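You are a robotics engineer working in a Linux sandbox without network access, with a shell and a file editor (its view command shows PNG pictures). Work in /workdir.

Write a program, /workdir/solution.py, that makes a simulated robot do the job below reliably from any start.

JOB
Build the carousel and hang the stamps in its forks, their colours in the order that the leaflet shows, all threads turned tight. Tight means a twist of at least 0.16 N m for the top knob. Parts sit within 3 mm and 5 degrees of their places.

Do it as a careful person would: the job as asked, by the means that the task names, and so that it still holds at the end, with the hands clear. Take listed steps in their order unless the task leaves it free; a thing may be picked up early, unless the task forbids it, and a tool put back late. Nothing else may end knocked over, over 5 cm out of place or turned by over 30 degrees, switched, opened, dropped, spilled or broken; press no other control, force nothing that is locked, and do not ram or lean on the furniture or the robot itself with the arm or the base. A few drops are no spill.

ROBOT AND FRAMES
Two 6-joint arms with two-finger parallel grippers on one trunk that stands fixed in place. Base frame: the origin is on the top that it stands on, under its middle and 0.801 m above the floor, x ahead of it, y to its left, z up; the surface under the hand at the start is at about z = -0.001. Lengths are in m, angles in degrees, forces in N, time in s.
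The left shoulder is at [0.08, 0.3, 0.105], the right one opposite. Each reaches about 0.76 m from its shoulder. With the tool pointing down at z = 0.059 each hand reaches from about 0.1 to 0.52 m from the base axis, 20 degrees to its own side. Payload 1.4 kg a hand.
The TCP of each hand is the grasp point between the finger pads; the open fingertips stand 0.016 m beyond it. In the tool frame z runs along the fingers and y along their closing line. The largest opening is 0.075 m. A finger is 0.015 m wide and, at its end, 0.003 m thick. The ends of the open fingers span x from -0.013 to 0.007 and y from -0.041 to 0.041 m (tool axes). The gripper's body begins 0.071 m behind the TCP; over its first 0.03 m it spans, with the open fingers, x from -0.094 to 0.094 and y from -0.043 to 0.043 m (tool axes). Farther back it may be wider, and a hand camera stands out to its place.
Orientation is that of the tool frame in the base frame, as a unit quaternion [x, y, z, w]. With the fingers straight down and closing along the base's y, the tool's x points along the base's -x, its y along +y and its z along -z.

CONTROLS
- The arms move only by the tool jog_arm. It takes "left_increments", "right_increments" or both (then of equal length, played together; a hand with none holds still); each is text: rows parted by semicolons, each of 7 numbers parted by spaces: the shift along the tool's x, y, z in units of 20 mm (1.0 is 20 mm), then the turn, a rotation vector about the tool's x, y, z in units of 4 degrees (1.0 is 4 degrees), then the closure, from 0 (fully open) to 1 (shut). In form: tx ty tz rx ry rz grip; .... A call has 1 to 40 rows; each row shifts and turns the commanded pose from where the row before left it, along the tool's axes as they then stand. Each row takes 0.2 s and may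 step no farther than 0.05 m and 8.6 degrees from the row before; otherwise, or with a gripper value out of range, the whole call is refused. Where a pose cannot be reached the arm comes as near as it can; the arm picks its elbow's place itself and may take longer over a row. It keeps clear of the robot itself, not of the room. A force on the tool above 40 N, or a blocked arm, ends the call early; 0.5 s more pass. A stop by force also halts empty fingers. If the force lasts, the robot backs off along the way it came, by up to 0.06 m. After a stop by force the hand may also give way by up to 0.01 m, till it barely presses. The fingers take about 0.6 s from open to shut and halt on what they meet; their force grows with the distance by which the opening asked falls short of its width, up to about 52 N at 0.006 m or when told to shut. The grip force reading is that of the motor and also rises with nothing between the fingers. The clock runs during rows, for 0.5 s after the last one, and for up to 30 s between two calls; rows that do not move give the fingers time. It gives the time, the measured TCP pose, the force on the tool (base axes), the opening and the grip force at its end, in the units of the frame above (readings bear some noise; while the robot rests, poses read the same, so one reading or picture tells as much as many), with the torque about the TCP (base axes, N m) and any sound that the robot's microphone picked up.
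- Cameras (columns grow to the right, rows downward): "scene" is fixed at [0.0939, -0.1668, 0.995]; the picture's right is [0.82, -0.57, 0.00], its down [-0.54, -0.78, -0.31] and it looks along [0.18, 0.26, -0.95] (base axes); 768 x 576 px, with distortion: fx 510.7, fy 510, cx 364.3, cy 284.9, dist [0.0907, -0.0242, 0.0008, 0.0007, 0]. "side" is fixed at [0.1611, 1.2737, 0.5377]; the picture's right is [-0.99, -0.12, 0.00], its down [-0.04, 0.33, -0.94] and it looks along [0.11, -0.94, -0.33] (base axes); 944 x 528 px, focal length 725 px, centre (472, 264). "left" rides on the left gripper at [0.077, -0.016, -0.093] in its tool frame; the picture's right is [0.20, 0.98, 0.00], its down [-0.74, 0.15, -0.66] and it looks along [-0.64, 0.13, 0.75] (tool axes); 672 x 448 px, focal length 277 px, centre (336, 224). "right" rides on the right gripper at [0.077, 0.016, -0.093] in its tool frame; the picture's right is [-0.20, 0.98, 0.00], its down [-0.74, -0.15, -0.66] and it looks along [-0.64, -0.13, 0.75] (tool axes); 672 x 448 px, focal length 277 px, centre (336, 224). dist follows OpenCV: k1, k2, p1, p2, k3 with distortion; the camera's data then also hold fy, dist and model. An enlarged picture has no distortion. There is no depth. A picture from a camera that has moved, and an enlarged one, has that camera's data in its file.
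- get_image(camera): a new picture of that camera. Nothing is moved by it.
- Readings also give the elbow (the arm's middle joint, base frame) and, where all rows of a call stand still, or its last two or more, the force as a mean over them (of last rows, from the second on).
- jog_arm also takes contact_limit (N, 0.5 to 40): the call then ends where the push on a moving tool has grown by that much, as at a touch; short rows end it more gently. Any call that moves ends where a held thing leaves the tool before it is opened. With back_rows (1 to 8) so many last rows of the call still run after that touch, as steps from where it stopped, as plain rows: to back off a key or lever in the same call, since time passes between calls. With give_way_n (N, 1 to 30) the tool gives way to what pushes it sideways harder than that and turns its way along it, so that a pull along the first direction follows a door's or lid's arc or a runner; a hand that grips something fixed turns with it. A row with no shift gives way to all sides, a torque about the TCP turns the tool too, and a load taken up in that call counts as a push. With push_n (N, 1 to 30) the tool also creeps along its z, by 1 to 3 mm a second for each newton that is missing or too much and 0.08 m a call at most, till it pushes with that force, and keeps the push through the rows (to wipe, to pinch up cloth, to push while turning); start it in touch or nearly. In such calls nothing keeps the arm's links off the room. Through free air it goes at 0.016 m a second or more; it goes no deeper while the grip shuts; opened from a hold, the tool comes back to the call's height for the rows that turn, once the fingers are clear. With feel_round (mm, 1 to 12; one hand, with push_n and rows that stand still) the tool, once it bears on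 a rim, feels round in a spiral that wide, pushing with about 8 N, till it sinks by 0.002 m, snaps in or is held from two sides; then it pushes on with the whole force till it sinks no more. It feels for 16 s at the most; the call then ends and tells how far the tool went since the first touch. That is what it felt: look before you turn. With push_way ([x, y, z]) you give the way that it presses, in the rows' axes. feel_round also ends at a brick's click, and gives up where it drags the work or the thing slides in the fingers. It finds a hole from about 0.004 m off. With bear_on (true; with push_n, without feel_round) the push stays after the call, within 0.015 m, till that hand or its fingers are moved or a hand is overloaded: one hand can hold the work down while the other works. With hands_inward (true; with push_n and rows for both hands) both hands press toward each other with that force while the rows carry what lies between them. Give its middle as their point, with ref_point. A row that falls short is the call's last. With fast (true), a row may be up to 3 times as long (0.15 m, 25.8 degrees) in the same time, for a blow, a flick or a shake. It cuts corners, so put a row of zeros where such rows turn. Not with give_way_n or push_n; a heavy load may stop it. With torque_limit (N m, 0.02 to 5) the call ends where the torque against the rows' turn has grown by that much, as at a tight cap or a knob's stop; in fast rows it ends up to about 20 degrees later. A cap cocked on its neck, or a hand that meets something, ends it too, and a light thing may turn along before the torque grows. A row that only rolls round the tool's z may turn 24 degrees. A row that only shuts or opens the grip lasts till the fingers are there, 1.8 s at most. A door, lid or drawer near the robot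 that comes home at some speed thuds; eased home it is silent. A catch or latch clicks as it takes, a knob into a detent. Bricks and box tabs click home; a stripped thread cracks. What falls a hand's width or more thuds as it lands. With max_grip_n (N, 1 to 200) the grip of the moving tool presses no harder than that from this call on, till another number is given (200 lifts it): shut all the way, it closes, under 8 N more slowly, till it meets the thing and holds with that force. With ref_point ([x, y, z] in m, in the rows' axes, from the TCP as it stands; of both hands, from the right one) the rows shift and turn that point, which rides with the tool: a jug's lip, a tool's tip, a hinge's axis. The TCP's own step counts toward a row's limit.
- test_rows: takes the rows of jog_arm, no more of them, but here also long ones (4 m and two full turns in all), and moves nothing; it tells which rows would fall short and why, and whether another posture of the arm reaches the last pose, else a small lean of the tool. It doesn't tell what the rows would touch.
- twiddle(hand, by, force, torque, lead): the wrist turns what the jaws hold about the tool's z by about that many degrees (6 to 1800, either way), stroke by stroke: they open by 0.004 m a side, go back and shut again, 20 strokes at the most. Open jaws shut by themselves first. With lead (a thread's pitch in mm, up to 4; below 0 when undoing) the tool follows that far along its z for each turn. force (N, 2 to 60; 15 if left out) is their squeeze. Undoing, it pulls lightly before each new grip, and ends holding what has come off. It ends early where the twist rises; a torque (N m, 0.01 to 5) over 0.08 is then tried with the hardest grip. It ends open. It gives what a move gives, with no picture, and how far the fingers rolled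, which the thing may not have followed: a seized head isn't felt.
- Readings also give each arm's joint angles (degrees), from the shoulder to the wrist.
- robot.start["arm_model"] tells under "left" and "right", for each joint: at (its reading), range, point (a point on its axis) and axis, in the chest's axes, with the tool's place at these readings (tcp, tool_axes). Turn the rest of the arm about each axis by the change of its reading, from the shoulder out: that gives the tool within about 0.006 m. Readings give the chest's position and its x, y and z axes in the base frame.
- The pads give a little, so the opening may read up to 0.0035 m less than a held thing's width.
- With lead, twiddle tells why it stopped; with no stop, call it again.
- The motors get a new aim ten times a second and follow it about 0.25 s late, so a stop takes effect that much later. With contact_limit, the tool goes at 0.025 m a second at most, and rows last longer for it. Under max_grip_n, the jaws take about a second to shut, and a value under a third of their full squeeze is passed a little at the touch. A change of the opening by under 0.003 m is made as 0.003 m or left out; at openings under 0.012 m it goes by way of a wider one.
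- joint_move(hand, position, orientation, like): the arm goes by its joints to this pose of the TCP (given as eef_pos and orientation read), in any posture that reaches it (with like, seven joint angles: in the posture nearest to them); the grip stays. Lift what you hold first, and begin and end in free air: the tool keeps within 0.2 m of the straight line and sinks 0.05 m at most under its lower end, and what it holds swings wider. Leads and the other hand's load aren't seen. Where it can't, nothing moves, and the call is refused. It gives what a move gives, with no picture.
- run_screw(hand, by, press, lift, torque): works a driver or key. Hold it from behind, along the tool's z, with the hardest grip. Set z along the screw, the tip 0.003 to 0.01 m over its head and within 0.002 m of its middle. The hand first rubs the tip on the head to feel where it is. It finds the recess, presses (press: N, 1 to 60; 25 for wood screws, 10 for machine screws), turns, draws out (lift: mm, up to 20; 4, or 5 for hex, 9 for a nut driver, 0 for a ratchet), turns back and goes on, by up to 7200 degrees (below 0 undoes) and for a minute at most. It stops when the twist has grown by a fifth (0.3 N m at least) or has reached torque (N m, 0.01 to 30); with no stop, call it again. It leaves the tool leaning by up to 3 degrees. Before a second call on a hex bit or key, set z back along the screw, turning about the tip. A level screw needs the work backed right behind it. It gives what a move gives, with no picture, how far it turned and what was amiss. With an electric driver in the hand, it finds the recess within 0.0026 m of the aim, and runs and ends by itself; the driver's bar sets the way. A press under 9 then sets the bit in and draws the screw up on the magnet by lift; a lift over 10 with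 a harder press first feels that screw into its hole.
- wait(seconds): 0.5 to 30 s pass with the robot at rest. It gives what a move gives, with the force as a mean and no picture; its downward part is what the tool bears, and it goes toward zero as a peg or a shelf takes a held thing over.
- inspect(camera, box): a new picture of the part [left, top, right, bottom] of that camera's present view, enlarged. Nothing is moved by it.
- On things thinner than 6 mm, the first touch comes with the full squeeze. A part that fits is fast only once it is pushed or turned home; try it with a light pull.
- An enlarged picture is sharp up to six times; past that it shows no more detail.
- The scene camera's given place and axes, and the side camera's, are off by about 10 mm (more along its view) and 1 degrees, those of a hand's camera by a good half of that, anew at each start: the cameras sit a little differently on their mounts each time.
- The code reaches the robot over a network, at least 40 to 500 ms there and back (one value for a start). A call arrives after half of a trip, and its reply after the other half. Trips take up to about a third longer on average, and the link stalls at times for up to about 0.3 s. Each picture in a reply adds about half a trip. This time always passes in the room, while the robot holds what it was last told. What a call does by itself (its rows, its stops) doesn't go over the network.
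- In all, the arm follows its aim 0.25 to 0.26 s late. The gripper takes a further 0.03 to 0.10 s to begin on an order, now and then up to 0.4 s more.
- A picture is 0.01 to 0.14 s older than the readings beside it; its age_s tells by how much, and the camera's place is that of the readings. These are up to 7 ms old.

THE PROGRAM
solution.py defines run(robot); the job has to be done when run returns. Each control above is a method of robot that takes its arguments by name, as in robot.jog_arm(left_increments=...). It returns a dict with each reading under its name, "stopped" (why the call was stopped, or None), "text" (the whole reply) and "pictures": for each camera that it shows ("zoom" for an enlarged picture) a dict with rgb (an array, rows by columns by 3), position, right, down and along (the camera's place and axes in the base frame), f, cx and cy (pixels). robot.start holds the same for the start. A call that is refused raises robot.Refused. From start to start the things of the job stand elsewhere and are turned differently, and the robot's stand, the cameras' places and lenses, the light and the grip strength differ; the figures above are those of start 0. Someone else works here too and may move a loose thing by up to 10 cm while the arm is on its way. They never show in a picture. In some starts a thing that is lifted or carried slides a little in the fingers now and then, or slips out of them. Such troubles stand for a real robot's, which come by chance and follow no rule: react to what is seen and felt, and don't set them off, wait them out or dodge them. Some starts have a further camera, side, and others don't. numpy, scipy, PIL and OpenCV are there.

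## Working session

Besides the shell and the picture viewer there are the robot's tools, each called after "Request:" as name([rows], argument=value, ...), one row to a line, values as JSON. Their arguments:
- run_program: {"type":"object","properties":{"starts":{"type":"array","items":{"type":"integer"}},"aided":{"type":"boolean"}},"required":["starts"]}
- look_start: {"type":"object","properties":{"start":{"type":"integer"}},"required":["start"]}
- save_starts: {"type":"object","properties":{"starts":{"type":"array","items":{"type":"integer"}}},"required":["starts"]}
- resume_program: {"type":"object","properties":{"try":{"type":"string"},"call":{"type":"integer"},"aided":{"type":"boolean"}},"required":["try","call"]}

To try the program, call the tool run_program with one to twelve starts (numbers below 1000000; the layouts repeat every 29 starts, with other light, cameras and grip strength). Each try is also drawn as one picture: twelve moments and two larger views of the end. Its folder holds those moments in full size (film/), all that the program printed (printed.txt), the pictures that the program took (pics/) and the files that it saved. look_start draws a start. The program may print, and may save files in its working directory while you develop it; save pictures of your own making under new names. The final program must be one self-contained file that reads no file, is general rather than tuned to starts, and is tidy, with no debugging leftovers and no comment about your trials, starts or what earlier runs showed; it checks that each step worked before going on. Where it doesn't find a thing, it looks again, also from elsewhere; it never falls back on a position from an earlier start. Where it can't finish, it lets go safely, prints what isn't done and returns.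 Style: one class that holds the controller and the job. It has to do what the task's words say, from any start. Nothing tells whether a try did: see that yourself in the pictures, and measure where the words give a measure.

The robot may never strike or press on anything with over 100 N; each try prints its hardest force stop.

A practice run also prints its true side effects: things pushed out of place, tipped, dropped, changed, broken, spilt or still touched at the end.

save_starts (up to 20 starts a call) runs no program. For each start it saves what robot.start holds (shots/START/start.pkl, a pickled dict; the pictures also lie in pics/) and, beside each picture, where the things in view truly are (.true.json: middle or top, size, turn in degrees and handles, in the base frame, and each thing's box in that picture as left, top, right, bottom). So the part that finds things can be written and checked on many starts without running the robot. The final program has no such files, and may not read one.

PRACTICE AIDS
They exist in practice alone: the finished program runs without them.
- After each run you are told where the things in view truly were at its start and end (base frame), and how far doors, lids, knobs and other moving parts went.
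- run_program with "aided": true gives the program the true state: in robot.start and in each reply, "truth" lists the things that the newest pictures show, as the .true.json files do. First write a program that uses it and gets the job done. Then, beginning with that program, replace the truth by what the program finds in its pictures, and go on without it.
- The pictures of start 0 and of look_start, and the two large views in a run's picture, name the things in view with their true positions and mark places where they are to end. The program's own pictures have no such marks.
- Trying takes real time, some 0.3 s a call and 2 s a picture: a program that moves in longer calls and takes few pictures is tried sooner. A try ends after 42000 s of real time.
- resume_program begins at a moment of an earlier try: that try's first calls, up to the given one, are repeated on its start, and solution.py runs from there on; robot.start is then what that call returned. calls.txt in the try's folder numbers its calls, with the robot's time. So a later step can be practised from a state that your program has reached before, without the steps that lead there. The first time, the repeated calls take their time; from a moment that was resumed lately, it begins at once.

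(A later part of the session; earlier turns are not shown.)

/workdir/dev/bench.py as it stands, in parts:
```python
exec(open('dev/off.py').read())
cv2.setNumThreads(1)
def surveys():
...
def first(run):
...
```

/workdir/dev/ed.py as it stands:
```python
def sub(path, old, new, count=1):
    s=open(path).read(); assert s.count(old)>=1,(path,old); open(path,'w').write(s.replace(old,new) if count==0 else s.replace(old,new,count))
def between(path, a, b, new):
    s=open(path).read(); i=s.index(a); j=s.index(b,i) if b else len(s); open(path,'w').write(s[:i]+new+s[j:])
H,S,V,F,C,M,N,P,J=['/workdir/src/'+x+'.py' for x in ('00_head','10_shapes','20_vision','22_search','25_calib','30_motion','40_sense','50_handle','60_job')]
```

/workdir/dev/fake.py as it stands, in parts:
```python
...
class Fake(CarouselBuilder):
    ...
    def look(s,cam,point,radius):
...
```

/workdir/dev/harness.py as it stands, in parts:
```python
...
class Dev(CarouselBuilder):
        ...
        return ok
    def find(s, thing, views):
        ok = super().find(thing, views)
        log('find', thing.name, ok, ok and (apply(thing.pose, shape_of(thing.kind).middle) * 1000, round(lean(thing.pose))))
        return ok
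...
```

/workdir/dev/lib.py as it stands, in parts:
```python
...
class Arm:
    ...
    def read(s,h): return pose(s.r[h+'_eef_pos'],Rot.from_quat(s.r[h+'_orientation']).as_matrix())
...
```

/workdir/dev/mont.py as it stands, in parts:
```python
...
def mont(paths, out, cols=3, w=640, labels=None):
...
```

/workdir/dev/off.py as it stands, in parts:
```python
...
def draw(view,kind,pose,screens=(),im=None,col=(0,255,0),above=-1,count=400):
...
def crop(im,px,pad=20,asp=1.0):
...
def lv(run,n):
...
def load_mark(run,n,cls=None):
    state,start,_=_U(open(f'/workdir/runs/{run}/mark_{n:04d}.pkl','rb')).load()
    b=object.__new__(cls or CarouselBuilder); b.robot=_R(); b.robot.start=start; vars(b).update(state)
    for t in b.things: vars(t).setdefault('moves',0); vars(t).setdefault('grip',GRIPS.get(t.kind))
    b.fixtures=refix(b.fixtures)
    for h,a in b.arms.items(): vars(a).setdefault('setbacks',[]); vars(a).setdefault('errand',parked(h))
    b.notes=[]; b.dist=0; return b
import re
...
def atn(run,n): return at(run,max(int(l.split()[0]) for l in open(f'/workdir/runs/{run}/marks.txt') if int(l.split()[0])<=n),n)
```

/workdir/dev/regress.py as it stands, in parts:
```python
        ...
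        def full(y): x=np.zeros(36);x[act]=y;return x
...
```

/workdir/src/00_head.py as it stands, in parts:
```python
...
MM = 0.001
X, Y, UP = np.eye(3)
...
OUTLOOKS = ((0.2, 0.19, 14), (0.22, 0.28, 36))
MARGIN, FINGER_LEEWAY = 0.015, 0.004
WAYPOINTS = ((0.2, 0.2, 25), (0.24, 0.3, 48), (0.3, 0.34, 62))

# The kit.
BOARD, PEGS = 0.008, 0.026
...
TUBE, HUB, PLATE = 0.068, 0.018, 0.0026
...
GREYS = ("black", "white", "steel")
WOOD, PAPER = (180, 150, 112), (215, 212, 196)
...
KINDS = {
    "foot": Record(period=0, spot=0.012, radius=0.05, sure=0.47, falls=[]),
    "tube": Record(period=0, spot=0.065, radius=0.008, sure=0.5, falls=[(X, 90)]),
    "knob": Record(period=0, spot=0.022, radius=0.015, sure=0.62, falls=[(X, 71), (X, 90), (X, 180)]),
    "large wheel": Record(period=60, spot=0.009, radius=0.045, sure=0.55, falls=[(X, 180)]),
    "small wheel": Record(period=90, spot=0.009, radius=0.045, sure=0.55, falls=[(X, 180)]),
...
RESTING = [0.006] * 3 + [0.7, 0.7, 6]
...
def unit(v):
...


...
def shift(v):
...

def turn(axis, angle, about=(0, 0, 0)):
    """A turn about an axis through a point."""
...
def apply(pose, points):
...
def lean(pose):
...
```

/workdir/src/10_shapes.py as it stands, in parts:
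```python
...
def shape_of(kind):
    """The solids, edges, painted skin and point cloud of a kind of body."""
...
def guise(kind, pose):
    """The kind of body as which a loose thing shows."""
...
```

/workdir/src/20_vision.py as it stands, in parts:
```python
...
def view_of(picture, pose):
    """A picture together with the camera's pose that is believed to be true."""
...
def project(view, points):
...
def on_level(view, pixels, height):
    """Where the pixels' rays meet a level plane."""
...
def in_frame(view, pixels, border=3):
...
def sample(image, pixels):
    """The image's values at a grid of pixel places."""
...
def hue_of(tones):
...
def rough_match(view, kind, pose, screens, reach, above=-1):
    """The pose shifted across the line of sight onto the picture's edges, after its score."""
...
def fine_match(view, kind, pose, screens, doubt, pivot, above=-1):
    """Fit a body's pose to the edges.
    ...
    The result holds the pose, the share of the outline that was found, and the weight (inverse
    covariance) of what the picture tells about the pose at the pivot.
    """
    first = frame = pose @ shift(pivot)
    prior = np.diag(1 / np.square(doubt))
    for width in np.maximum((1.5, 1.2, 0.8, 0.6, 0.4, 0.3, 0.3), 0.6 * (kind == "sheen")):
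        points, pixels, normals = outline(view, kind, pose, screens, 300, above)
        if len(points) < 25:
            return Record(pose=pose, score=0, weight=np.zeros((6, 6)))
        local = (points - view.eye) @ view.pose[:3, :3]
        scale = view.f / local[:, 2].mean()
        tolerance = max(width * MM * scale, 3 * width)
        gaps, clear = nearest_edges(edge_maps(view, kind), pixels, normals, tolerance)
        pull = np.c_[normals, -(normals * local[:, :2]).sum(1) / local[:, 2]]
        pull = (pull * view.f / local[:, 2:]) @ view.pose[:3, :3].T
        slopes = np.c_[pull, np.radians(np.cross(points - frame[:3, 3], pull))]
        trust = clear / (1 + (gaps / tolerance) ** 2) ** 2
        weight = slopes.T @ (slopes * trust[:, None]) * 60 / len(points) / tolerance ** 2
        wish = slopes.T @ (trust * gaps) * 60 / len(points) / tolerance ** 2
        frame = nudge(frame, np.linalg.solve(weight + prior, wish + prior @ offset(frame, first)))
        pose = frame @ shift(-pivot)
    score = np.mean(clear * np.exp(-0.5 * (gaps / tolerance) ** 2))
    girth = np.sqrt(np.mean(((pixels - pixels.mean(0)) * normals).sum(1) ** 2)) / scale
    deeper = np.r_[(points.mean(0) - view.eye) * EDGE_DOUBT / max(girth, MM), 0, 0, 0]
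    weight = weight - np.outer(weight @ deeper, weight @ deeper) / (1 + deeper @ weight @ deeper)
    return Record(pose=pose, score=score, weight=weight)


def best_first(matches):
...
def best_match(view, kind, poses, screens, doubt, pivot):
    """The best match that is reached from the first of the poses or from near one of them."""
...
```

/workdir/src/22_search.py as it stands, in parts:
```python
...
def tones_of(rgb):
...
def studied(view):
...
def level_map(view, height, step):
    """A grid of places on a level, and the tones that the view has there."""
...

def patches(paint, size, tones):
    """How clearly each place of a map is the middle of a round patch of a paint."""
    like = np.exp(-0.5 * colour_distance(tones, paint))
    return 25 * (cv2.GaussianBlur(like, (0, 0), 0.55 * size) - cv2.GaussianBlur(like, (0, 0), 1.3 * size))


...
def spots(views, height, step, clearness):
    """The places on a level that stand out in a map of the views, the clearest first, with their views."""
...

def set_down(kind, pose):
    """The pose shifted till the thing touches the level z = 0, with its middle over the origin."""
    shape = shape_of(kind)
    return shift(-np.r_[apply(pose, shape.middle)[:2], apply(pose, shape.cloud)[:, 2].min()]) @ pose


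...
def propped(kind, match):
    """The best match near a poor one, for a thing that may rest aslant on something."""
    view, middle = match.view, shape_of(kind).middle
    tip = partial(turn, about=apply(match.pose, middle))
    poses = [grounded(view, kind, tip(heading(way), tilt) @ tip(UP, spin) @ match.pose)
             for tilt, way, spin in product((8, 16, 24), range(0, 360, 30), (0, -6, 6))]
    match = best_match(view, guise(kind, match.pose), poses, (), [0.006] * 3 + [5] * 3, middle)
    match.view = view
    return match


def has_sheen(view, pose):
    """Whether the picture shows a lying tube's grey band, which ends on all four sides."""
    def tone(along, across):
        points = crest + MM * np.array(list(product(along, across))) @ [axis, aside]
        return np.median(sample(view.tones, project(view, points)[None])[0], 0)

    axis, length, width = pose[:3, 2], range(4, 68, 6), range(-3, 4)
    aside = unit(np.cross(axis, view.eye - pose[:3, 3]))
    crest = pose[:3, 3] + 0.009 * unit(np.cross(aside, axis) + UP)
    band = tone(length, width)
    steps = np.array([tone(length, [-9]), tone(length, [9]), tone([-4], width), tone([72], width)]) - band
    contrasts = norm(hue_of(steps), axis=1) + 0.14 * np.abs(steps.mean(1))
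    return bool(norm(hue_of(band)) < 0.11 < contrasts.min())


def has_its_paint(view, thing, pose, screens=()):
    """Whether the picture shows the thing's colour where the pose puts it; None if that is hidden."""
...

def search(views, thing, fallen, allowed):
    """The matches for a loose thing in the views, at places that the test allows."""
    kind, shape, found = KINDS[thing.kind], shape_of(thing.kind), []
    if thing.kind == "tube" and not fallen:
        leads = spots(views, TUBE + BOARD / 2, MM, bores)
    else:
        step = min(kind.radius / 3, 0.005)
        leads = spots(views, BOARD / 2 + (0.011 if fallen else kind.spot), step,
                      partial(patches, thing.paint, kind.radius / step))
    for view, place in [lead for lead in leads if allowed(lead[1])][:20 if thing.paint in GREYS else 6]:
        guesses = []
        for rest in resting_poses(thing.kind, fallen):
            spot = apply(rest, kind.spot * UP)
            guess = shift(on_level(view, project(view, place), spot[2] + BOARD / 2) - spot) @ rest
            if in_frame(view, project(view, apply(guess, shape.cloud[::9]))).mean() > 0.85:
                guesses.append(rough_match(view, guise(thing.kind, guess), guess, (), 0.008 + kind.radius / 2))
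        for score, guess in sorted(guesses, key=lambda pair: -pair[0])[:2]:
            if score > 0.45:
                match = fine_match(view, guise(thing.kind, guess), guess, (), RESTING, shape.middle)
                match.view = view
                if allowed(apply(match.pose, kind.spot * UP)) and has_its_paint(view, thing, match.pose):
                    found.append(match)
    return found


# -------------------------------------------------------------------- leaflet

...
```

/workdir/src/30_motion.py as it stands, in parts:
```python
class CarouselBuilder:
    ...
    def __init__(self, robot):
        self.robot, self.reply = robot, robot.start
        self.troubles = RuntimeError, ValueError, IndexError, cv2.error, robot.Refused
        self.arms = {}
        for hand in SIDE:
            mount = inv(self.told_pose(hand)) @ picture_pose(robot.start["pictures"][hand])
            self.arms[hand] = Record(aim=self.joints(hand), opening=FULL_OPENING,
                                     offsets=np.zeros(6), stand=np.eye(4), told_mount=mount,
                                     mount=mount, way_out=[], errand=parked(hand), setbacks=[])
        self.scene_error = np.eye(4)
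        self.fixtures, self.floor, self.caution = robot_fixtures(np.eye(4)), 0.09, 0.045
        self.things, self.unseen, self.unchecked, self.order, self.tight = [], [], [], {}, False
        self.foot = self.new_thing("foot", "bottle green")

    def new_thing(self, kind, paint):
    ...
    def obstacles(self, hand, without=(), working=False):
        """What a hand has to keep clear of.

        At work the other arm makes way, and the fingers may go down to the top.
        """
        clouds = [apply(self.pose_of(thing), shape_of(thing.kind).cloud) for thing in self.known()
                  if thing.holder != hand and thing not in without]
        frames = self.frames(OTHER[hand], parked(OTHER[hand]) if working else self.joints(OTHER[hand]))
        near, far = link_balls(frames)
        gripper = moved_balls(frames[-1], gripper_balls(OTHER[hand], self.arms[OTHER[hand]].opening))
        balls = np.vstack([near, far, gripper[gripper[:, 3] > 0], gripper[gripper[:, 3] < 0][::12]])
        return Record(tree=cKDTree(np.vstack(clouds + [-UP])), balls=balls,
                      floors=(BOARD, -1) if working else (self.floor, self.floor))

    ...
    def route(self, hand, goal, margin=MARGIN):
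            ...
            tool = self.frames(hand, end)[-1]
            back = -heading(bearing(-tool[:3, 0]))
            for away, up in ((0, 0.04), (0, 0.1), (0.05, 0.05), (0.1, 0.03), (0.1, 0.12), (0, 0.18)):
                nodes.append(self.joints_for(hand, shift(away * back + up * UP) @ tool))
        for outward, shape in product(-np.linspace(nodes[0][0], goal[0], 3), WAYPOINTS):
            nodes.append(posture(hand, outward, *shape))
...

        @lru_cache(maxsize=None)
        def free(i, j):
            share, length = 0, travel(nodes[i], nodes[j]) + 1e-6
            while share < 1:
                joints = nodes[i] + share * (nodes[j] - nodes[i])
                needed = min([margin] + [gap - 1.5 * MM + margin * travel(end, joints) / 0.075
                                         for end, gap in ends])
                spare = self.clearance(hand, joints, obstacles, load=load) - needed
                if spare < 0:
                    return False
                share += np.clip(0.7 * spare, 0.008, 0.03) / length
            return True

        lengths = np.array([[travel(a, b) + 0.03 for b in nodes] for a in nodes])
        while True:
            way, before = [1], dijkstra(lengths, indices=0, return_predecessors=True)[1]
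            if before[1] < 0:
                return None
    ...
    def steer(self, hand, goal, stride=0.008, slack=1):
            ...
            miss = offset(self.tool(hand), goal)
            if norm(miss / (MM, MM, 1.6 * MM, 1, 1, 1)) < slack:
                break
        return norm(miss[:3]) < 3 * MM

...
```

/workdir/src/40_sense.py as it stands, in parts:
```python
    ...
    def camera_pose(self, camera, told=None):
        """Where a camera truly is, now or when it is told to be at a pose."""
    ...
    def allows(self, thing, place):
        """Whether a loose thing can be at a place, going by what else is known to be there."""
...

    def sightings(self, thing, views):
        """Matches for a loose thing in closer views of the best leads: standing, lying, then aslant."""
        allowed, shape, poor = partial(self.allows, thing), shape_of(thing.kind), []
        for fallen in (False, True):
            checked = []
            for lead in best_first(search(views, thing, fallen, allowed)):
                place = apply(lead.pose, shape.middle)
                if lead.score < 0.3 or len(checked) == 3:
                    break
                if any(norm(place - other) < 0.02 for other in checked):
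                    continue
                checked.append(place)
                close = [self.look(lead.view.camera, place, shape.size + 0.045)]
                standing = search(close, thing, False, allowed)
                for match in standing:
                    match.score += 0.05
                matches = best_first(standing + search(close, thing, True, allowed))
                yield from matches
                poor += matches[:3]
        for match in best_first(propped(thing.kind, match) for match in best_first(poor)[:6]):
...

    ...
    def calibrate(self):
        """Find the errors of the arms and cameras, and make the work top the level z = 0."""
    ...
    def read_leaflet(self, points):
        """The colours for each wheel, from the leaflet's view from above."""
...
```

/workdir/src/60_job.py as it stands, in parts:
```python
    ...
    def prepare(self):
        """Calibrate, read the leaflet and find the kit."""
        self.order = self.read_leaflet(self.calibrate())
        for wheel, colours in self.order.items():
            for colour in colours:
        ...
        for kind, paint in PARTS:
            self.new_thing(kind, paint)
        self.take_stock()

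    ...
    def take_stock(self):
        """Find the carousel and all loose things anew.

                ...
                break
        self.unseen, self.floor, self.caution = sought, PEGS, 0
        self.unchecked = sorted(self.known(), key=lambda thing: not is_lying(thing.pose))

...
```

View /tmp/m.jpg

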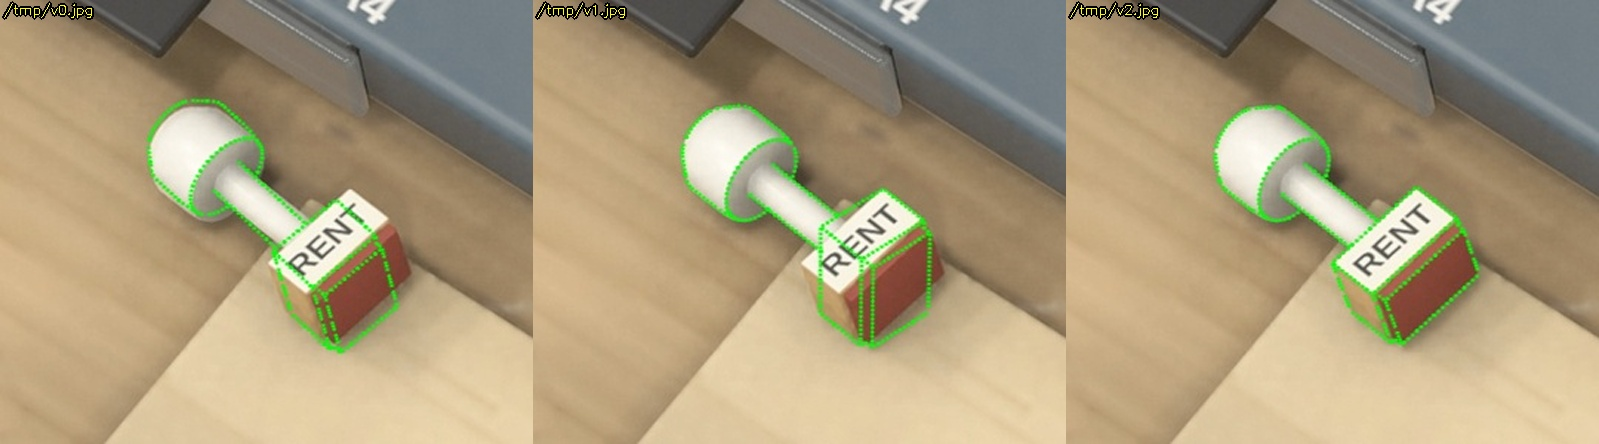

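```bash
cd /workdir && cp -r src dev/src_035 && cat > /tmp/e.py <<'E'
exec(open('dev/ed.py').read())
between(F,'@lru_cache(maxsize=None)\ndef resting_poses','def set_down','''@lru_cache(maxsize=None)
def resting_poses(kind, fallen):
    """The poses in which a thing can stand, or lie, on a level top: a list for each of its sides."""
    sides = []
    for axis, angle in KINDS[kind].falls if fallen else [(X, 0)]:
        pose = turn(axis, angle)
        cloud = apply(pose, shape_of(kind).cloud)
        period = 360 if angle % 180 else KINDS[kind].period or 1
        step = min(12, np.degrees(10 * MM / np.ptp(cloud[:, :2], axis=0).max()))
        sides.append([shift(-cloud[:, 2].min() * UP) @ turn(UP, yaw) @ pose
                      for yaw in np.arange(0, period, step)])
    return sides


''')
between(F,'def search(views','# -------------------------------------------------------------------- leaflet','''def leads_for(views, thing, fallen):
    """The views and places where a standing, or a fallen, thing may be, the likeliest first."""
    kind = KINDS[thing.kind]
    if thing.kind == "tube" and not fallen:
        return spots(views, TUBE + BOARD / 2, MM, bores)
    step = min(kind.radius / 3, 0.005)
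    return spots(views, BOARD / 2 + (0.011 if fallen else kind.spot), step,
                 partial(patches, thing.paint, kind.radius / step))


def search(views, thing, fallen, allowed):
    """The matches for a loose thing in the views, at places that the test allows."""
    kind, shape, found = KINDS[thing.kind], shape_of(thing.kind), []
    leads = [lead for lead in leads_for(views, thing, fallen) if allowed(lead[1])]
    leads, reach = leads[:20 if thing.paint in GREYS else 6], 0.008 + kind.radius / 2
    for (view, place), rests in product(leads, resting_poses(thing.kind, fallen)):
        body, guesses = guise(thing.kind, rests[0]), []
        for rest in rests:
            spot = apply(rest, kind.spot * UP)
            guess = shift(on_level(view, project(view, place), spot[2] + BOARD / 2) - spot) @ rest
            if in_frame(view, project(view, apply(guess, shape.cloud[::9]))).mean() > 0.85:
                guesses.append(rough_match(view, body, guess, (), reach))
        found += [fine_match(view, body, guess, (), RESTING, shape.middle)
                  for score, guess in sorted(guesses, key=lambda pair: -pair[0])[:2] if score > 0.45]
    return [match for match in found if allowed(apply(match.pose, kind.spot * UP))
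            and has_its_paint(match.view, thing, match.pose)]


def close_search(view, thing, allowed):
    """The matches in a close view that rest flat and, if these are poor, those that rest aslant.

    An upright pose is a little favoured, as from above it may look like the one upside down.
    """
    flat = best_first(search([view], thing, False, allowed) + search([view], thing, True, allowed))
    aslant = [propped(thing.kind, match) for match in flat[:6] if flat[0].score < 0.7]
    aslant = [match for match in aslant if has_its_paint(view, thing, match.pose)]
    for match in flat + aslant:
        match.score += 0.05 * (lean(match.pose) < 40)
    return best_first(flat), best_first(aslant)


''')
sub(F,'''    match = best_match(view, guise(kind, match.pose), poses, (), [0.006] * 3 + [5] * 3, middle)
    match.view = view
    return match
''','''    return best_match(view, guise(kind, match.pose), poses, (), [0.006] * 3 + [5] * 3, middle)
''')
sub(V,'Record(pose=pose, score=0, weight','Record(view=view, pose=pose, score=0, weight')
sub(V,'Record(pose=pose, score=score, weight','Record(view=view, pose=pose, score=score, weight')
between(N,'    def sightings','    def find(','''    def sightings(self, thing, views):
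        """Matches for a loose thing in closer views of the best leads, the likelier ones first."""
        allowed, shape, poor = partial(self.allows, thing), shape_of(thing.kind), []
        for fallen in (False, True):
            checked = []
            for lead in best_first(search(views, thing, fallen, allowed)):
                place = apply(lead.pose, shape.middle)
                if lead.score < 0.3 or len(checked) == 3:
                    break
                if all(norm(place - other) > 0.02 for other in checked):
                    checked.append(place)
                    view = self.look(lead.view.camera, place, shape.size + 0.045)
                    flat, aslant = close_search(view, thing, allowed)
                    bar = max([KINDS[thing.kind].sure] + [match.score for match in flat]) + 0.12
                    yield from [match for match in aslant if match.score > bar] + flat
                    poor += aslant
        yield from best_first(poor)

''')
sub(M,'''            if norm(miss / (MM, MM, 1.6 * MM, 1, 1, 1)) < slack:
                break''','''            blocked = norm(self.reply[hand + "_contact_force"]) > BLOCKING_FORCE
            if blocked or norm(miss / (MM, MM, 1.6 * MM, 1, 1, 1)) < slack:
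                break''')
sub(H,'MARGIN, FINGER_LEEWAY = 0.015, 0.004\n','MARGIN, FINGER_LEEWAY = 0.015, 0.004\nBLOCKING_FORCE = 22\n')
sub(F,'def patches(','''def machines_in(view):
    """Points that cover the large dark things ahead of the robot, taken to be low machines."""
    places, tones = level_map(view, 0.012, 5 * MM)
    unlike = tones - tones_of(WOOD)
    dark = (norm(hue_of(unlike), axis=2) > 0.17) & (unlike.mean(2) < -0.2) & (places[..., 0] > 0.25)
    _, labels = cv2.connectedComponents(cv2.morphologyEx(np.uint8(dark), cv2.MORPH_OPEN, np.ones((5, 5))))
    large = places[(labels > 0) & (np.bincount(labels.ravel())[labels] * (5 * MM) ** 2 > 0.016)]
    return np.vstack([large + rise * UP for rise in (0, 0.008, 0.016)])


def patches(''')
sub(M,'''        self.things, self.unseen''','''        self.machines = np.array([-UP])
        self.things, self.unseen''')
sub(M,'np.vstack(clouds + [-UP])','np.vstack(clouds + [self.machines])')
sub(J,'''            self.new_thing(kind, paint)
        self.take_stock()''','''            self.new_thing(kind, paint)
        self.take_stock()''')
E
python3 /tmp/e.py; cat /tmp/b.py | head -40; grep -n "contact_force" runs/035_start6*/replies.txt | wc -l
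cat > /tmp/a.py <<'E'
import re,glob,numpy as np
for d in sorted(glob.glob('runs/0[23]*_start*')):
    try: L=[l for l in open(d+'/replies.txt') if ' jog_arm ' in l[:20] and int(l.split()[0])<120]
    except: continue
    f=[np.linalg.norm(eval(x)) for l in L for x in re.findall(r'contact_force: (\[.*?\])',l)]
    if len(f)>40: print(d[5:],np.percentile(f,(50,95,100)).round(1),end='; ')
E
python3 /tmp/a.py
```

```text
exec(open('dev/bench.py').read())
for run in list(surveys())[int(sys.argv[1])::2]:
    b,views=first(run); true={t.number:t.pose for t in b.things}; out=[]
    for t in b.things[1:]: t.pose=None
    for t in b.things:
        mid=shape_of(t.kind).middle; P=apply(true[t.number],mid); al=partial(b.allows,t); ly=is_lying(true[t.number])
        d=lambda m:min(norm((apply(m.pose,mid)-apply(true[o.number],mid))[:2]) for o in b.things if o.name==t.name)<0.06
        ms=[search(views,t,f,al) for f in (False,True)]
        g=max([m.score for m in ms[int(ly)] if norm((apply(m.pose,mid)-P)[:2])<0.012],default=0); w=[max([m.score for m in x if not d(m)],default=0) for x in ms]
        if g<max(w)+0.2 or g<0.5 or max(w)>0.45 or t.kind=='tube': out.append('%s%s %.2f/%.2f,%.2f'%(t.name[:3],'_'*int(ly),g,*w))
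        t.pose=true[t.number]
    print(run[4:],' | '.join(out),flush=True)
2432
021_start34 [4.4 6.8 8.5]; 021_start38 [3.5 6.7 8.5]; 021_start39 [3.4 5.7 7.2]; 021_start41 [3.1 6.6 8.7]; 022_start35 [ 4.3  9.4 11.6]; 022_start36 [3.8 7.4 8.8]; 022_start37 [ 5.1  8.5 10.2]; 022_start40 [ 4.4  7.9 11.5]; 022_start62 [3.3 7.4 8.9]; 029_start29 [ 3.4  8.1 10.4]; 029_start30 [4.6 7.4 8.2]; 029_start32 [ 3.4  6.6 10.1]; 029_start42 [ 3.4 10.  11. ]; 029_start43 [ 5.8  8.6 10. ]; 033_start58 [ 4.6  8.1 10.6]; 033_start59 [ 3.7  8.9 11.3]; 033_start63 [ 4.9  8.1 10.8]; 033_start67 [ 4.8  8.2 10. ]; 033_start68 [ 3.6  8.7 10. ]; 034_start58 [4.2 9.1 9.7]; 034_start59 [ 4.1  7.1 11.1]; 034_start63 [3.3 6.9 9.5]; 034_start67 [ 3.2  7.2 11. ]; 034_start68 [ 4.3  8.1 11.2]; 035_start64 [4.5 7.7 9.9]; 035_start66 [ 5.4  9.1 10.4]; 035_start68 [ 2.8  8.1 10.1]; 035_start70 [ 6.6  9.  10.6]; 035_start92 [ 3.5  8.9 11.3]; 
```

```bash
cd /workdir && cat > /tmp/e.py <<'E'
exec(open('dev/ed.py').read())
sub(J,'''        self.order = self.read_leaflet(self.calibrate())
''','''        points = self.calibrate()
        self.machines = machines_in(self.look("scene", 0.4 * X, 0.7))
        self.order = self.read_leaflet(points)
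''')
sub(F,'axis=2) > 0.17) & (unlike','axis=2) > 0.25) & (unlike')
E
python3 /tmp/e.py; cat > /tmp/a.py <<'E'
exec(open('/workdir/dev/bench.py').read())
fs=[]
for run in surveys():
    b,vs=first(run)
    # whole picture made of the tiles
    w=view_of(b.robot.start['pictures']['scene'],b.camera_pose('scene')); H_,W_=w.rgb.shape[:2]
    px=np.dstack(np.meshgrid(np.arange(W_)+.5,np.arange(H_)+.5)); P=on_level(w,px,0); im=w.rgb.copy(); best=np.full((H_,W_),9.)
    for v in vs:
        q=project(v,P); d=norm(P-v.aim,axis=2); m=in_frame(v,q)&(d<best); im[m]=sample(v.rgb,q)[m]; best[m]=d[m]
    w.rgb=im; w.aim=0.4*X; w.radius=0.7; studied(w)
    pts=machines_in(w); pts=pts[:len(pts)//3]; o=im[...,::-1].copy()
    for u in project(w,pts): cv2.circle(o,tuple(u.astype(int)),0,(0,0,255),-1)
    f=f'/tmp/o{run[4:]}.jpg'; cv2.imwrite(f,o)
    if f not in fs: fs.append(f)
os.system('python3 dev/mont.py /tmp/m.jpg 6 320 '+' '.join(fs))
E
python3 /tmp/a.py
```

```text
(no output)
```

View /tmp/m.jpg

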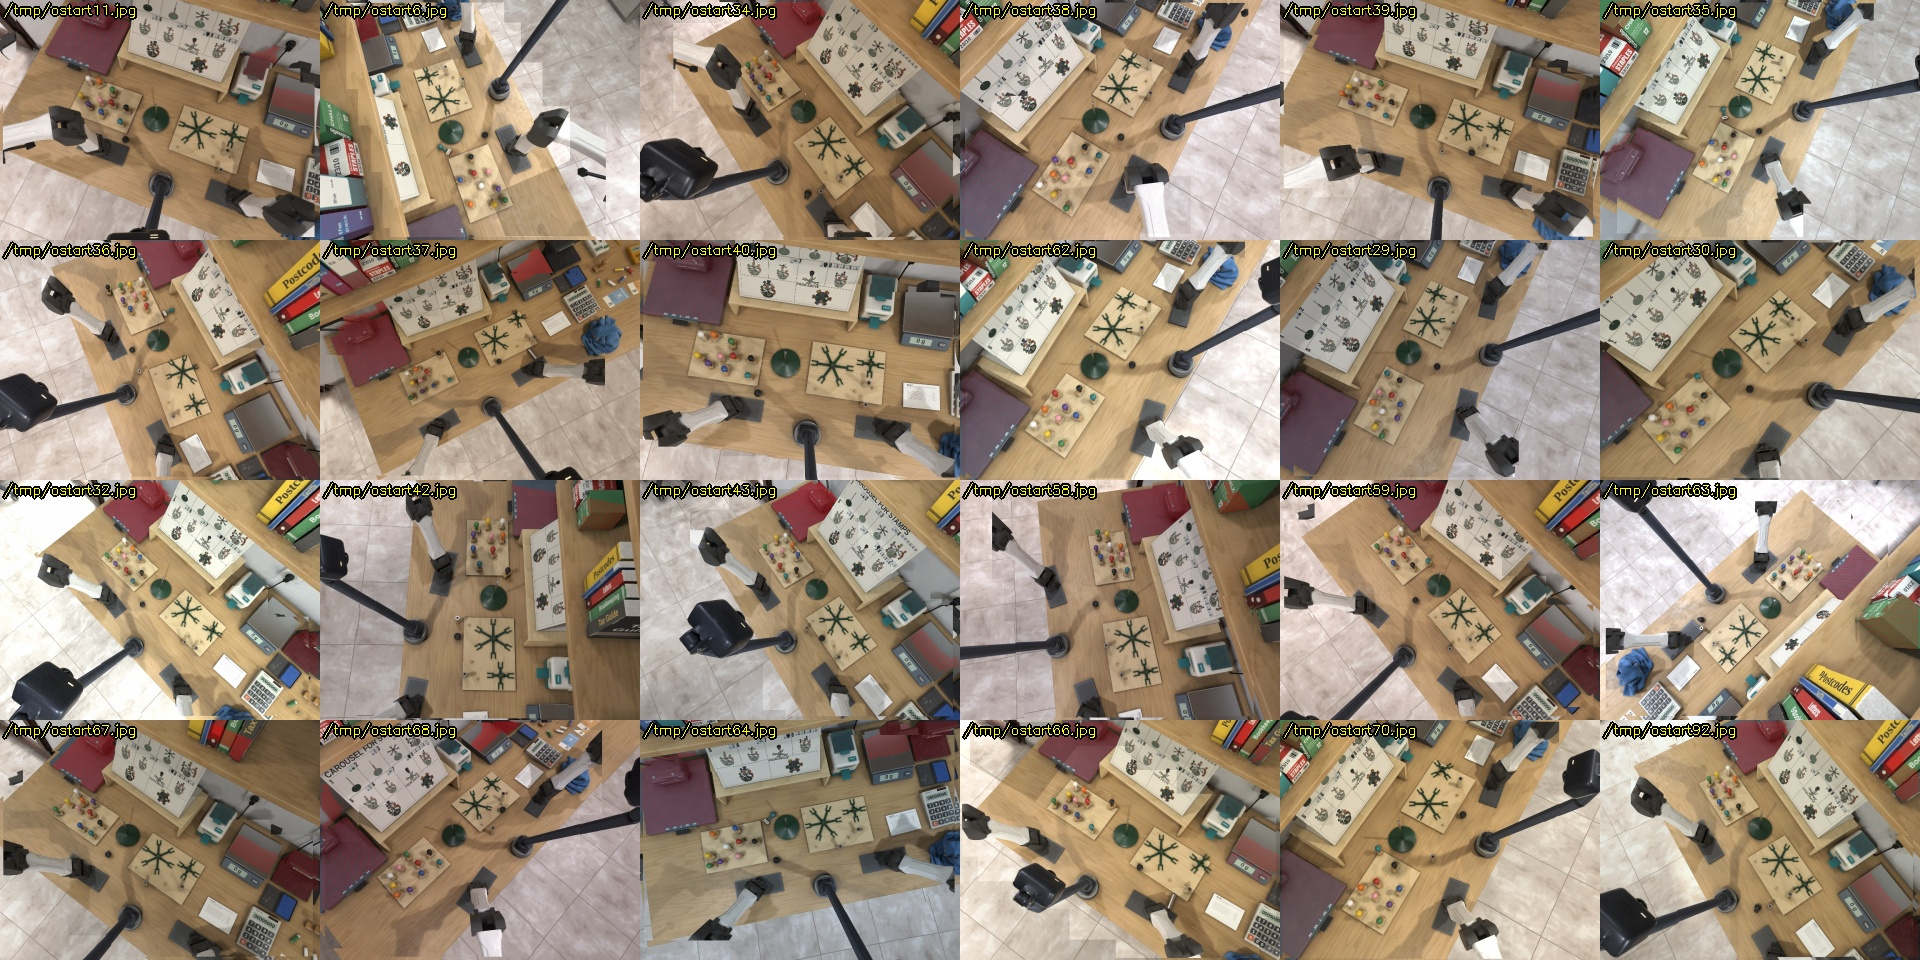

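```bash
cd /workdir && cat > /tmp/e.py <<'E'
exec(open('dev/ed.py').read())
sub(F,'np.ones((5, 5))))\n    large','np.ones((7, 3))))\n    large')
sub(F,'(places[..., 0] > 0.25)','(places[..., 0] > 0.28)')
sub(J,'''        self.unseen, self.floor, self.caution = sought, PEGS, 0
''','''        for thing in sought:
            thing.misses = thing.misses[-1:]
        self.unseen, self.floor, self.caution = sought, PEGS, 0
''')
sub('dev/off.py',"    b.notes=[]; b.dist=0; return b","    vars(b).setdefault('machines',np.array([-UP])); b.notes=[]; b.dist=0; return b")
E
python3 /tmp/e.py; cat > /tmp/a.py <<'E'
exec(open('/workdir/dev/bench.py').read())
print(np.array([first(r)[0].camera_pose('scene')[:3,3] for r in list(surveys())[::2]]).T)
def t(run,n,name):
    b=atn(run,n); th=[x for x in b.things if x.name==name][0]; v=lv(run,n)
    for r in close_search(v,th,lambda p:norm((p-v.aim)[:2])<0.05): print(run,n,[(round(float(m.score),2),round(lean(m.pose))) for m in r])
t('035_start64',346,'large wheel')
t('035_start66',2163,'white stamp')
E
python3 /tmp/a.py; dev/R 035_start66 1355 1490 | head -40; grep "find tube" runs/035_start66/log.txt | cut -c1-120
```

```text
[[-0.03 -0.01  0.1   0.08  0.05  0.19  0.06 -0.06  0.14  0.05  0.12  0.01  0.06]
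 [ 0.03 -0.13  0.05 -0.1   0.09  0.37 -0.04 -0.13 -0.05 -0.08  0.13  0.41 -0.09]
 [ 1.06  1.02  1.08  1.07  1.11  1.01  1.06  1.04  1.05  1.04  1.1   1.02  1.08]]
035_start64 346 [(0.58, 180), (0.54, 0), (0.28, 0), (0.19, 180)]
035_start64 346 [(0.94, 10), (0.93, 11), (0.9, 171), (0.89, 171)]
035_start66 2163 [(0.35, 88), (0.31, 88), (0.31, 93), (0.26, 93)]
035_start66 2163 [(0.72, 98), (0.72, 98), (0.46, 97), (0.45, 96)]
[1356 t908 c146] see tube [0.82] [0. 0.6 -0.3 -1.6 -1. -0.5]
[1358 t909 c146] SOUND inject SLIP tub [223, -395, 46]
Looking again: the tube slipped out of the fingers.
[1364 t920 c147] turn large wheel 0
[1376 t920 c152] find white stamp False False
[1383 t920 c157] find tube False False
[1399 t940 c160] find tube False False
[1407 t949 c161] find tube False False
[1414 t953 c164] find tube False False
[1420 t958 c165] find tube False False
[1426 t961 c166] find tube False False
[1436 t976 c170] find tube False False
[1476 t990 c172] PICK tube right cost 6.6 grip 57/16 pick -125/27 place 70/63 [235. -383. 21.] [160. 80. 8.] 0
[1480 t999 c172] see tube [0.83] [-0.7 2.5 -1.1 -0.6 -0.3 -0.4]
[1482 t1002 c173] see tube [0.88] [-0.6 -1.6 3.1 0.3 -0.6 -0.2]
[1486 t1011 c173] see tube [0.8] [-2.8 3.2 0.3 -0.3 0.5 3.1]
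[1486 t1011 c173] PUT DOWN tube [160. 80. 8.] 0
[1490 t1022 c174] see tube [0.79] [-4.4 2.4 -7.5 3.7 0.1 -0.3]
[152 t145 c26] find tube True (array([ 223.24, -395.58,   38.84]), 0)
[153 t145 c29] find tube True (array([ 147.72, -358.92,   15.23]), 90)
[448 t228 c60] find tube True (array([ 223.18, -395.7 ,   38.91]), 0)
[449 t228 c62] find tube True (array([ 147.5 , -384.54,   14.28]), 90)
[1069 t546 c110] find tube True (array([ 223.24, -395.79,   38.66]), 0)
[1383 t920 c157] find tube False False
[1399 t940 c160] find tube False False
[1407 t949 c161] find tube False False
[1414 t953 c164] find tube False False
[1420 t958 c165] find tube False False
[1426 t961 c166] find tube False False
[1436 t976 c170] find tube False False
[1444 t981 c171] find tube True (array([ 249.82, -361.7 ,   13.92]), 90)
```

```bash
cd /workdir && cat > /tmp/a.py <<'E'
exec(open('/workdir/dev/off.py').read())
run='035_start66'
b=atn(run,1366); th=[x for x in b.things if x.name=='tube' and not isinstance(x.holder,Record)][0]; th.holder=None; th.pose=None
true=[x for x in atn(run,1446).things if x.number==th.number][0].pose; P=apply(true,0.034*UP)
vs=[lv(run,n) for n in range(1366,1384)]; print([(v.n,(v.aim*1000).round().tolist()[:2]) for v in vs if v.radius!=0.22])
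views=[v for v in vs if v.radius==0.22]
print([(k,(p*1000).round().tolist()[:2]) for k,(v,p) in enumerate([l for l in leads_for(views,th,True) if b.allows(th,l[1])]) if norm((p-P)[:2])<0.05])
ms=search(views,th,True,lambda p:norm((p-P)[:2])<0.06); print([(round(m.score,2),(m.pose[:3,3]*1000).round()) for m in ms])
v=min(views,key=lambda v:norm((v.aim-P)[:2])); q=best_match(v,'sheen',[true],(),RESTING,0.034*UP); print(q.score,has_sheen(v,q.pose))
px=project(v,apply(true,shape_of('tube').cloud))
cv2.imwrite('/tmp/v0.jpg',crop(v.rgb[...,::-1].copy(),px,30)); cv2.imwrite('/tmp/v1.jpg',crop(draw(v,'sheen',q.pose,count=100),px,30))
os.system('python3 dev/mont.py /tmp/m.jpg 2 400 /tmp/v0.jpg /tmp/v1.jpg')
E
python3 /tmp/a.py
```

```text
[(1376, [428.0, 368.0]), (1377, [276.0, 283.0]), (1378, [256.0, 124.0]), (1379, [334.0, 264.0]), (1380, [375.0, -397.0]), (1381, [250.0, -362.0]), (1382, [170.0, -729.0]), (1383, [58.0, 14.0])]
[(1, [233.0, -383.0]), (3, [263.0, -341.0]), (4, [263.0, -343.0]), (5, [234.0, -383.0])]
[(np.float64(0.78), array([ 269., -335.,   13.])), (np.float64(0.78), array([ 269., -335.,   12.])), (np.float64(0.79), array([ 229., -389.,   16.])), (np.float64(0.79), array([ 229., -390.,   15.])), (np.float64(0.79), array([ 269., -334.,   13.])), (np.float64(0.79), array([ 269., -335.,   12.]))]
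0.7901590437236218 True
```

View /tmp/m.jpg

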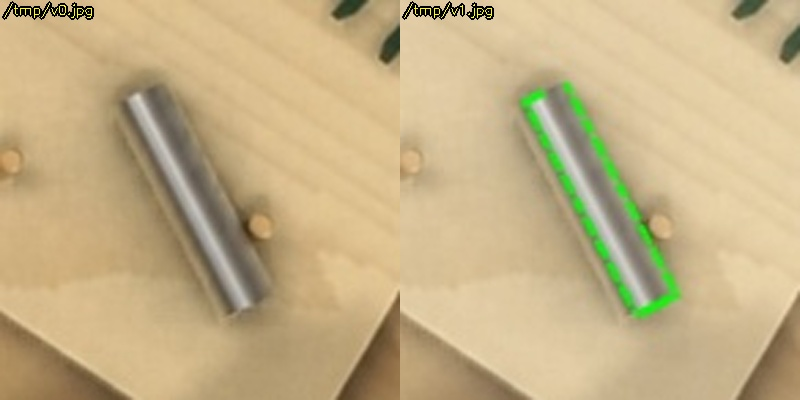

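```bash
cd /workdir && cat > /tmp/a.py <<'E'
exec(open('/workdir/dev/off.py').read())
run='035_start66'
b=atn(run,1366); th=[x for x in b.things if x.name=='tube' and not isinstance(x.holder,Record)][0]; print(th.holder,th.misses); th.holder=None; th.pose=None
true=[x for x in atn(run,1446).things if x.number==th.number][0].pose; P=apply(true,0.034*UP)
v=lv(run,1381); print(v.radius)
print([(k,(p*1000).round().tolist()[:2]) for k,(v,p) in enumerate(leads_for([v],th,True))])
for r in close_search(v,th,partial(b.allows,th)): print([(round(float(m.score),2),round(lean(m.pose))) for m in r])
q=best_match(v,'sheen',[true],(),RESTING,0.034*UP); print(q.score,has_sheen(v,q.pose))
def hs(view,pose):
    def tone(along, across):
        points = crest + MM * np.array(list(product(along, across))) @ [axis, aside]
        return np.median(sample(view.tones, project(view, points)[None])[0], 0)
    axis, length, width = pose[:3, 2], range(4, 68, 6), range(-3, 4)
    aside = unit(np.cross(axis, view.eye - pose[:3, 3]))
    crest = pose[:3, 3] + 0.009 * unit(np.cross(aside, axis) + UP)
    band = tone(length, width)
    steps = np.array([tone(length, [-9]), tone(length, [9]), tone([-4], width), tone([72], width)]) - band
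    print(hue_of(band),norm(hue_of(band)),norm(hue_of(steps), axis=1) + 0.14 * np.abs(steps.mean(1)))
hs(v,q.pose)
for n in (1371,1372): 
    w=lv(run,n); hs(w,q.pose)
E
python3 /tmp/a.py
```

```text
right []
0.0801627125360409
[(0, [233.0, -380.0]), (1, [262.0, -340.0])]
[]
[]
0.7695702129205574 False
[ 0.09 -0.01 -0.07] 0.115128964 [0.23 0.23 0.21 0.25]
[ 0.04 -0.02 -0.01] 0.044018604 [0.17 0.23 0.22 0.23]
[ 0.04 -0.01 -0.04] 0.056198634 [0.18 0.21 0.72 0.22]
```

```bash
cd /workdir && cat > /tmp/e.py <<'E'
exec(open('dev/ed.py').read())
sub(F,'return bool(norm(hue_of(band)) < 0.11 < contrasts.min())','return bool(norm(hue_of(band)) < 0.16 and contrasts.min() > 0.11)')
E
python3 /tmp/e.py; dev/R 035_start92 1300 1400 | head -50; echo; dev/R 035_start70 300 410 | head -50
```

```text
[1300 t1458 c151] see tube [0.81] [-0.2 -0.9 0.6 -0.3 0.1 0.]
[1305 t1460 c151] PICK tube left cost 0.7 grip 57/16 pick -40/57 place -13/57 [238. 40. 66.] [320. 216. 109.] 0
[1308 t1464 c151] see tube [0.88] [0.2 0.5 -0.4 0.1 0.1 0.]
[1310 t1468 c151] see tube [0.71] [-0.1 0.3 0.4 0. -0.2 0.]
[1316 t1476 c152] see tube [0.84] [-0.6 -0.6 0.1 -0.8 -1.8 -0.4]
[1323 t1491 c152] rod [6. -0.4 227.1] lean 1.8 [0.83, 0.79, 0.85, 0.75]
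[1328 t1497 c153] rod [-0.6 -0.1 210.4] lean 0.2 [0.82, 0.82, 0.91, 0.74]
[1365 t1554 c153] down 199 True [0.3, 0.1, 0.2, 2.2, 4.4, 0.2, 0.0, 1.9, 4.7, 1.8, 0.7, 2.0, 3.3, 0.8, 1.1, 2.3, 4.7, 1.2, 1.7, 1.9, 4.7, 1.1, 1.4, 1.
[1367 t1554 c153] rod [4.2 -0.5 202.8] lean 1.0 [0.8, 0.81, 0.85, 0.83]
Looking again: the tube did not go over the rod.
[1374 t1572 c155] turn large wheel 0
[1399 t1605 c161] rod [-4.5 1.3 226.2] lean 0.8 [0.66, 0.82, 0.94, 0.61]

[301 t352 c47] see large wheel [0.74] [0.3 -0. 7.3 0.7 -0.4 0.2]
[303 t356 c47] see large wheel [0.77] [-0.5 -0.6 -0.6 0.2 0.2 -0.1]
[307 t362 c48] see large wheel [0.81] [1.3 -0.5 0.1 -0.2 0. -0.2]
[314 t377 c49] rod [-1.9 -1.7 223.7] lean 0.8 [0.8, 0.6, 0.67, 0.72]
[318 t382 c50] rod [-0.6 -0.7 210.8] lean 0.4 [0.81, 0.69, 0.72, 0.78]
[321 t385 c51] rod [-0.6 0.3 211.1] lean 0.3 [0.79, 0.7, 0.7, 0.75]
[326 t392 c51] down 199 True [-0.7, -0.8, -0.3, -0.5, -0.7]
[328 t392 c52] rod [-0.1 0.2 197.5] lean 0.4 [0.77, 0.82, 0.72, 0.79]
[372 t455 c52] down 188 False [-0.5, -0.7, 1.8, 4.7, 0.4, 1.0, 2.4, 4.8, -0.5, -0.1, 1.9, 4.8, 0.1, 0.5, 1.9, 4.5, 0.1, 1.4, 2.0, 4.7, 1.0, 0.4, 2.1, 
Looking again: the large wheel sticks on the rod.
[410 t502 c58] rod [-0.7 1.7 222.2] lean 0.9 [0.82, 0.8, 0.71, 0.64]
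```

```bash
cd /workdir && dev/R 035_start92 1955 2035 | head -30; grep "find purple" runs/035_start92/log.txt | tail -3; ls runs/035_start92/ov | awk -F_ '$1>1960 && $1<1990' | tr '\n' ' '
```

```text
[1960 t2450 c233] PICK purple stamp left cost 15.9 grip 60/16 pick 139/27 place -33/75 [210. 586. 19.] [300. -40. 8.] 0
[1964 t2462 c233] see purple stamp [0.79] [0.3 -4.3 5.6 -0.2 -0.3 0.4]
[1966 t2466 c233] see purple stamp [0.76] [0.3 1.4 0.3 -0.3 -0.7 -0.1]
[1973 t2475 c233] see purple stamp [0.8] [2. 0.4 0.3 0.1 0.2 -5.5]
[1973 t2475 c233] PUT DOWN purple stamp [300. -40. 8.] 0
[1976 t2485 c234] see purple stamp [0.68] [-0.2 0.9 -0.2 1.3 -0.9 0.5]
[1986 t2500 c234] see purple stamp [0.24] [0. 0. 0. 0. 0. 0.]
Looking again: the purple stamp did not stay where it was put.
[1990 t2512 c236] turn large wheel 0
[1990 t2512 c236] turn small wheel 0
[2022 t2529 c241] PICK purple stamp right cost 7.5 grip 60/16 pick 66/40 place -60/48 [278. -92. 18.] [240. 40. 8.] 0
[2026 t2546 c241] see purple stamp [0.76] [0.8 3.5 6. -0.9 0.5 0.1]
[2028 t2549 c241] see purple stamp [0.79] [-0.2 -0.9 0.5 -0.3 -0.6 -0.2]
[2032 t2556 c242] see purple stamp [0.83] [-0.4 0.9 0.1 0.9 -0.5 0.3]
[2032 t2556 c242] PUT DOWN purple stamp [240. 40. 8.] 0
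[2035 t2563 c242] see purple stamp [0.86] [3.2 1.2 0.6 3.2 -6.7 0.7]
[1387 t1572 c158] find purple stamp True (array([211.31, 496.78,  35.78]), 0)
[1942 t2434 c232] find purple stamp True (array([213.07, 557.67,  13.14]), 93)
[2004 t2520 c240] find purple stamp True (array([290.81, -64.27,  11.09]), 88)
1964_left_purple_stamp.jpg 1966_left_purple_stamp.jpg 1973_left_purple_stamp.jpg 1976_left_purple_stamp.jpg 1986_left_purple_stamp.jpg 
```

```bash
cd /workdir && grep -h "down 199 True \[0.3, 0.1\|down 188 False" runs/035_start92/log.txt runs/035_start70/log.txt; dev/FT 035_start70 left 326 372 | cut -d' ' -f1,3-8 | awk 'NR%4==2' ; echo; dev/FT 035_start92 left 1326 1366 | cut -d' ' -f1,3-8 | awk 'NR%4==2'; echo; grep -h " down 1[89][89] " runs/0[23]*/log.txt | awk '{n=NF-6; c[$5" "(n>8?int((n+2)/4):1)]++} END{for(k in c) print k, c[k]}' | sort -n -k1 -k2 | tr '\n' ';'; python3 dev/mont.py /tmp/m.jpg 3 533 runs/035_start92/ov/19{76,86}* runs/035_start92/ov/13{27,28,66,67}*
```

```text
[1365 t1554 c153]  down 199 True [0.3, 0.1, 0.2, 2.2, 4.4, 0.2, 0.0, 1.9, 4.7, 1.8, 0.7, 2.0, 3.3, 0.8, 1.1, 2.3, 4.7, 1.2, 1.7, 1.9, 4.7, 1.1, 1.4, 1.8, 4.7, 0.9, 0.8, 1.9, 4.7, 0.3, 0.4, 1.9, 4.8, 0.8, 0.8, 1.8, 3.0]
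[372 t455 c52]  down 188 False [-0.5, -0.7, 1.8, 4.7, 0.4, 1.0, 2.4, 4.8, -0.5, -0.1, 1.9, 4.8, 0.1, 0.5, 1.9, 4.5, 0.1, 1.4, 2.0, 4.7, 1.0, 0.4, 2.1, 4.6, 1.2, 1.2, 2.0, 4.6, 0.5, 0.9, 2.2, 4.8, -0.6, -0.4, 1.8, 4.8, -0.4, 0.4, 1.9, 4.6, -0.4, 0.4, 1.9, 4.6]
329 [0.3519, 0.1011, 0.2187] F[3.4, -3.0, 2.1]
333 [0.3523, 0.1011, 0.2199] F[-2.7, 3.0, -5.9]
337 [0.3536, 0.1025, 0.2191] F[-3.7, 1.8, -3.9]
341 [0.3531, 0.1026, 0.2196] F[-2.0, 2.4, -4.9]
345 [0.3534, 0.1021, 0.2193] F[-2.8, 3.1, -4.8]
349 [0.3522, 0.1013, 0.2205] F[-1.5, 4.2, -4.8]
353 [0.3534, 0.1024, 0.2206] F[-3.1, 4.1, -5.7]
357 [0.3531, 0.1013, 0.2199] F[-2.5, 4.7, -5.0]
361 [0.3539, 0.1027, 0.219] F[-3.0, 0.4, -3.6]
365 [0.3533, 0.1011, 0.2191] F[-3.8, 3.7, -4.6]
369 [0.3538, 0.1023, 0.2189] F[-4.0, 3.6, -4.8]

1329 [0.3156, 0.2144, 0.2688] F[0.6, 1.2, 0.1]
1333 [0.3191, 0.2139, 0.2615] F[0.6, -0.1, 3.8]
1337 [0.3174, 0.2136, 0.2618] F[1.3, 1.0, 3.5]
1341 [0.3194, 0.2138, 0.2604] F[1.6, -1.4, 2.7]
1345 [0.3182, 0.2151, 0.2618] F[0.9, -0.7, 4.0]
1349 [0.3173, 0.2134, 0.2618] F[0.5, 0.1, 3.9]
1353 [0.3155, 0.2143, 0.2618] F[0.0, -0.4, 4.0]
1357 [0.3174, 0.2149, 0.2618] F[-0.7, -0.1, 4.2]
1361 [0.3174, 0.2118, 0.2619] F[0.3, -0.7, 4.9]
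1365 [0.3194, 0.2143, 0.26] F[1.4, -1.2, 4.1]

188 1 89;188 2 13;188 3 2;188 4 1;188 5 4;188 6 3;188 7 2;188 8 1;188 11 2;199 1 111;199 2 3;199 3 1;199 4 1;199 5 5;199 6 1;199 9 1;
```

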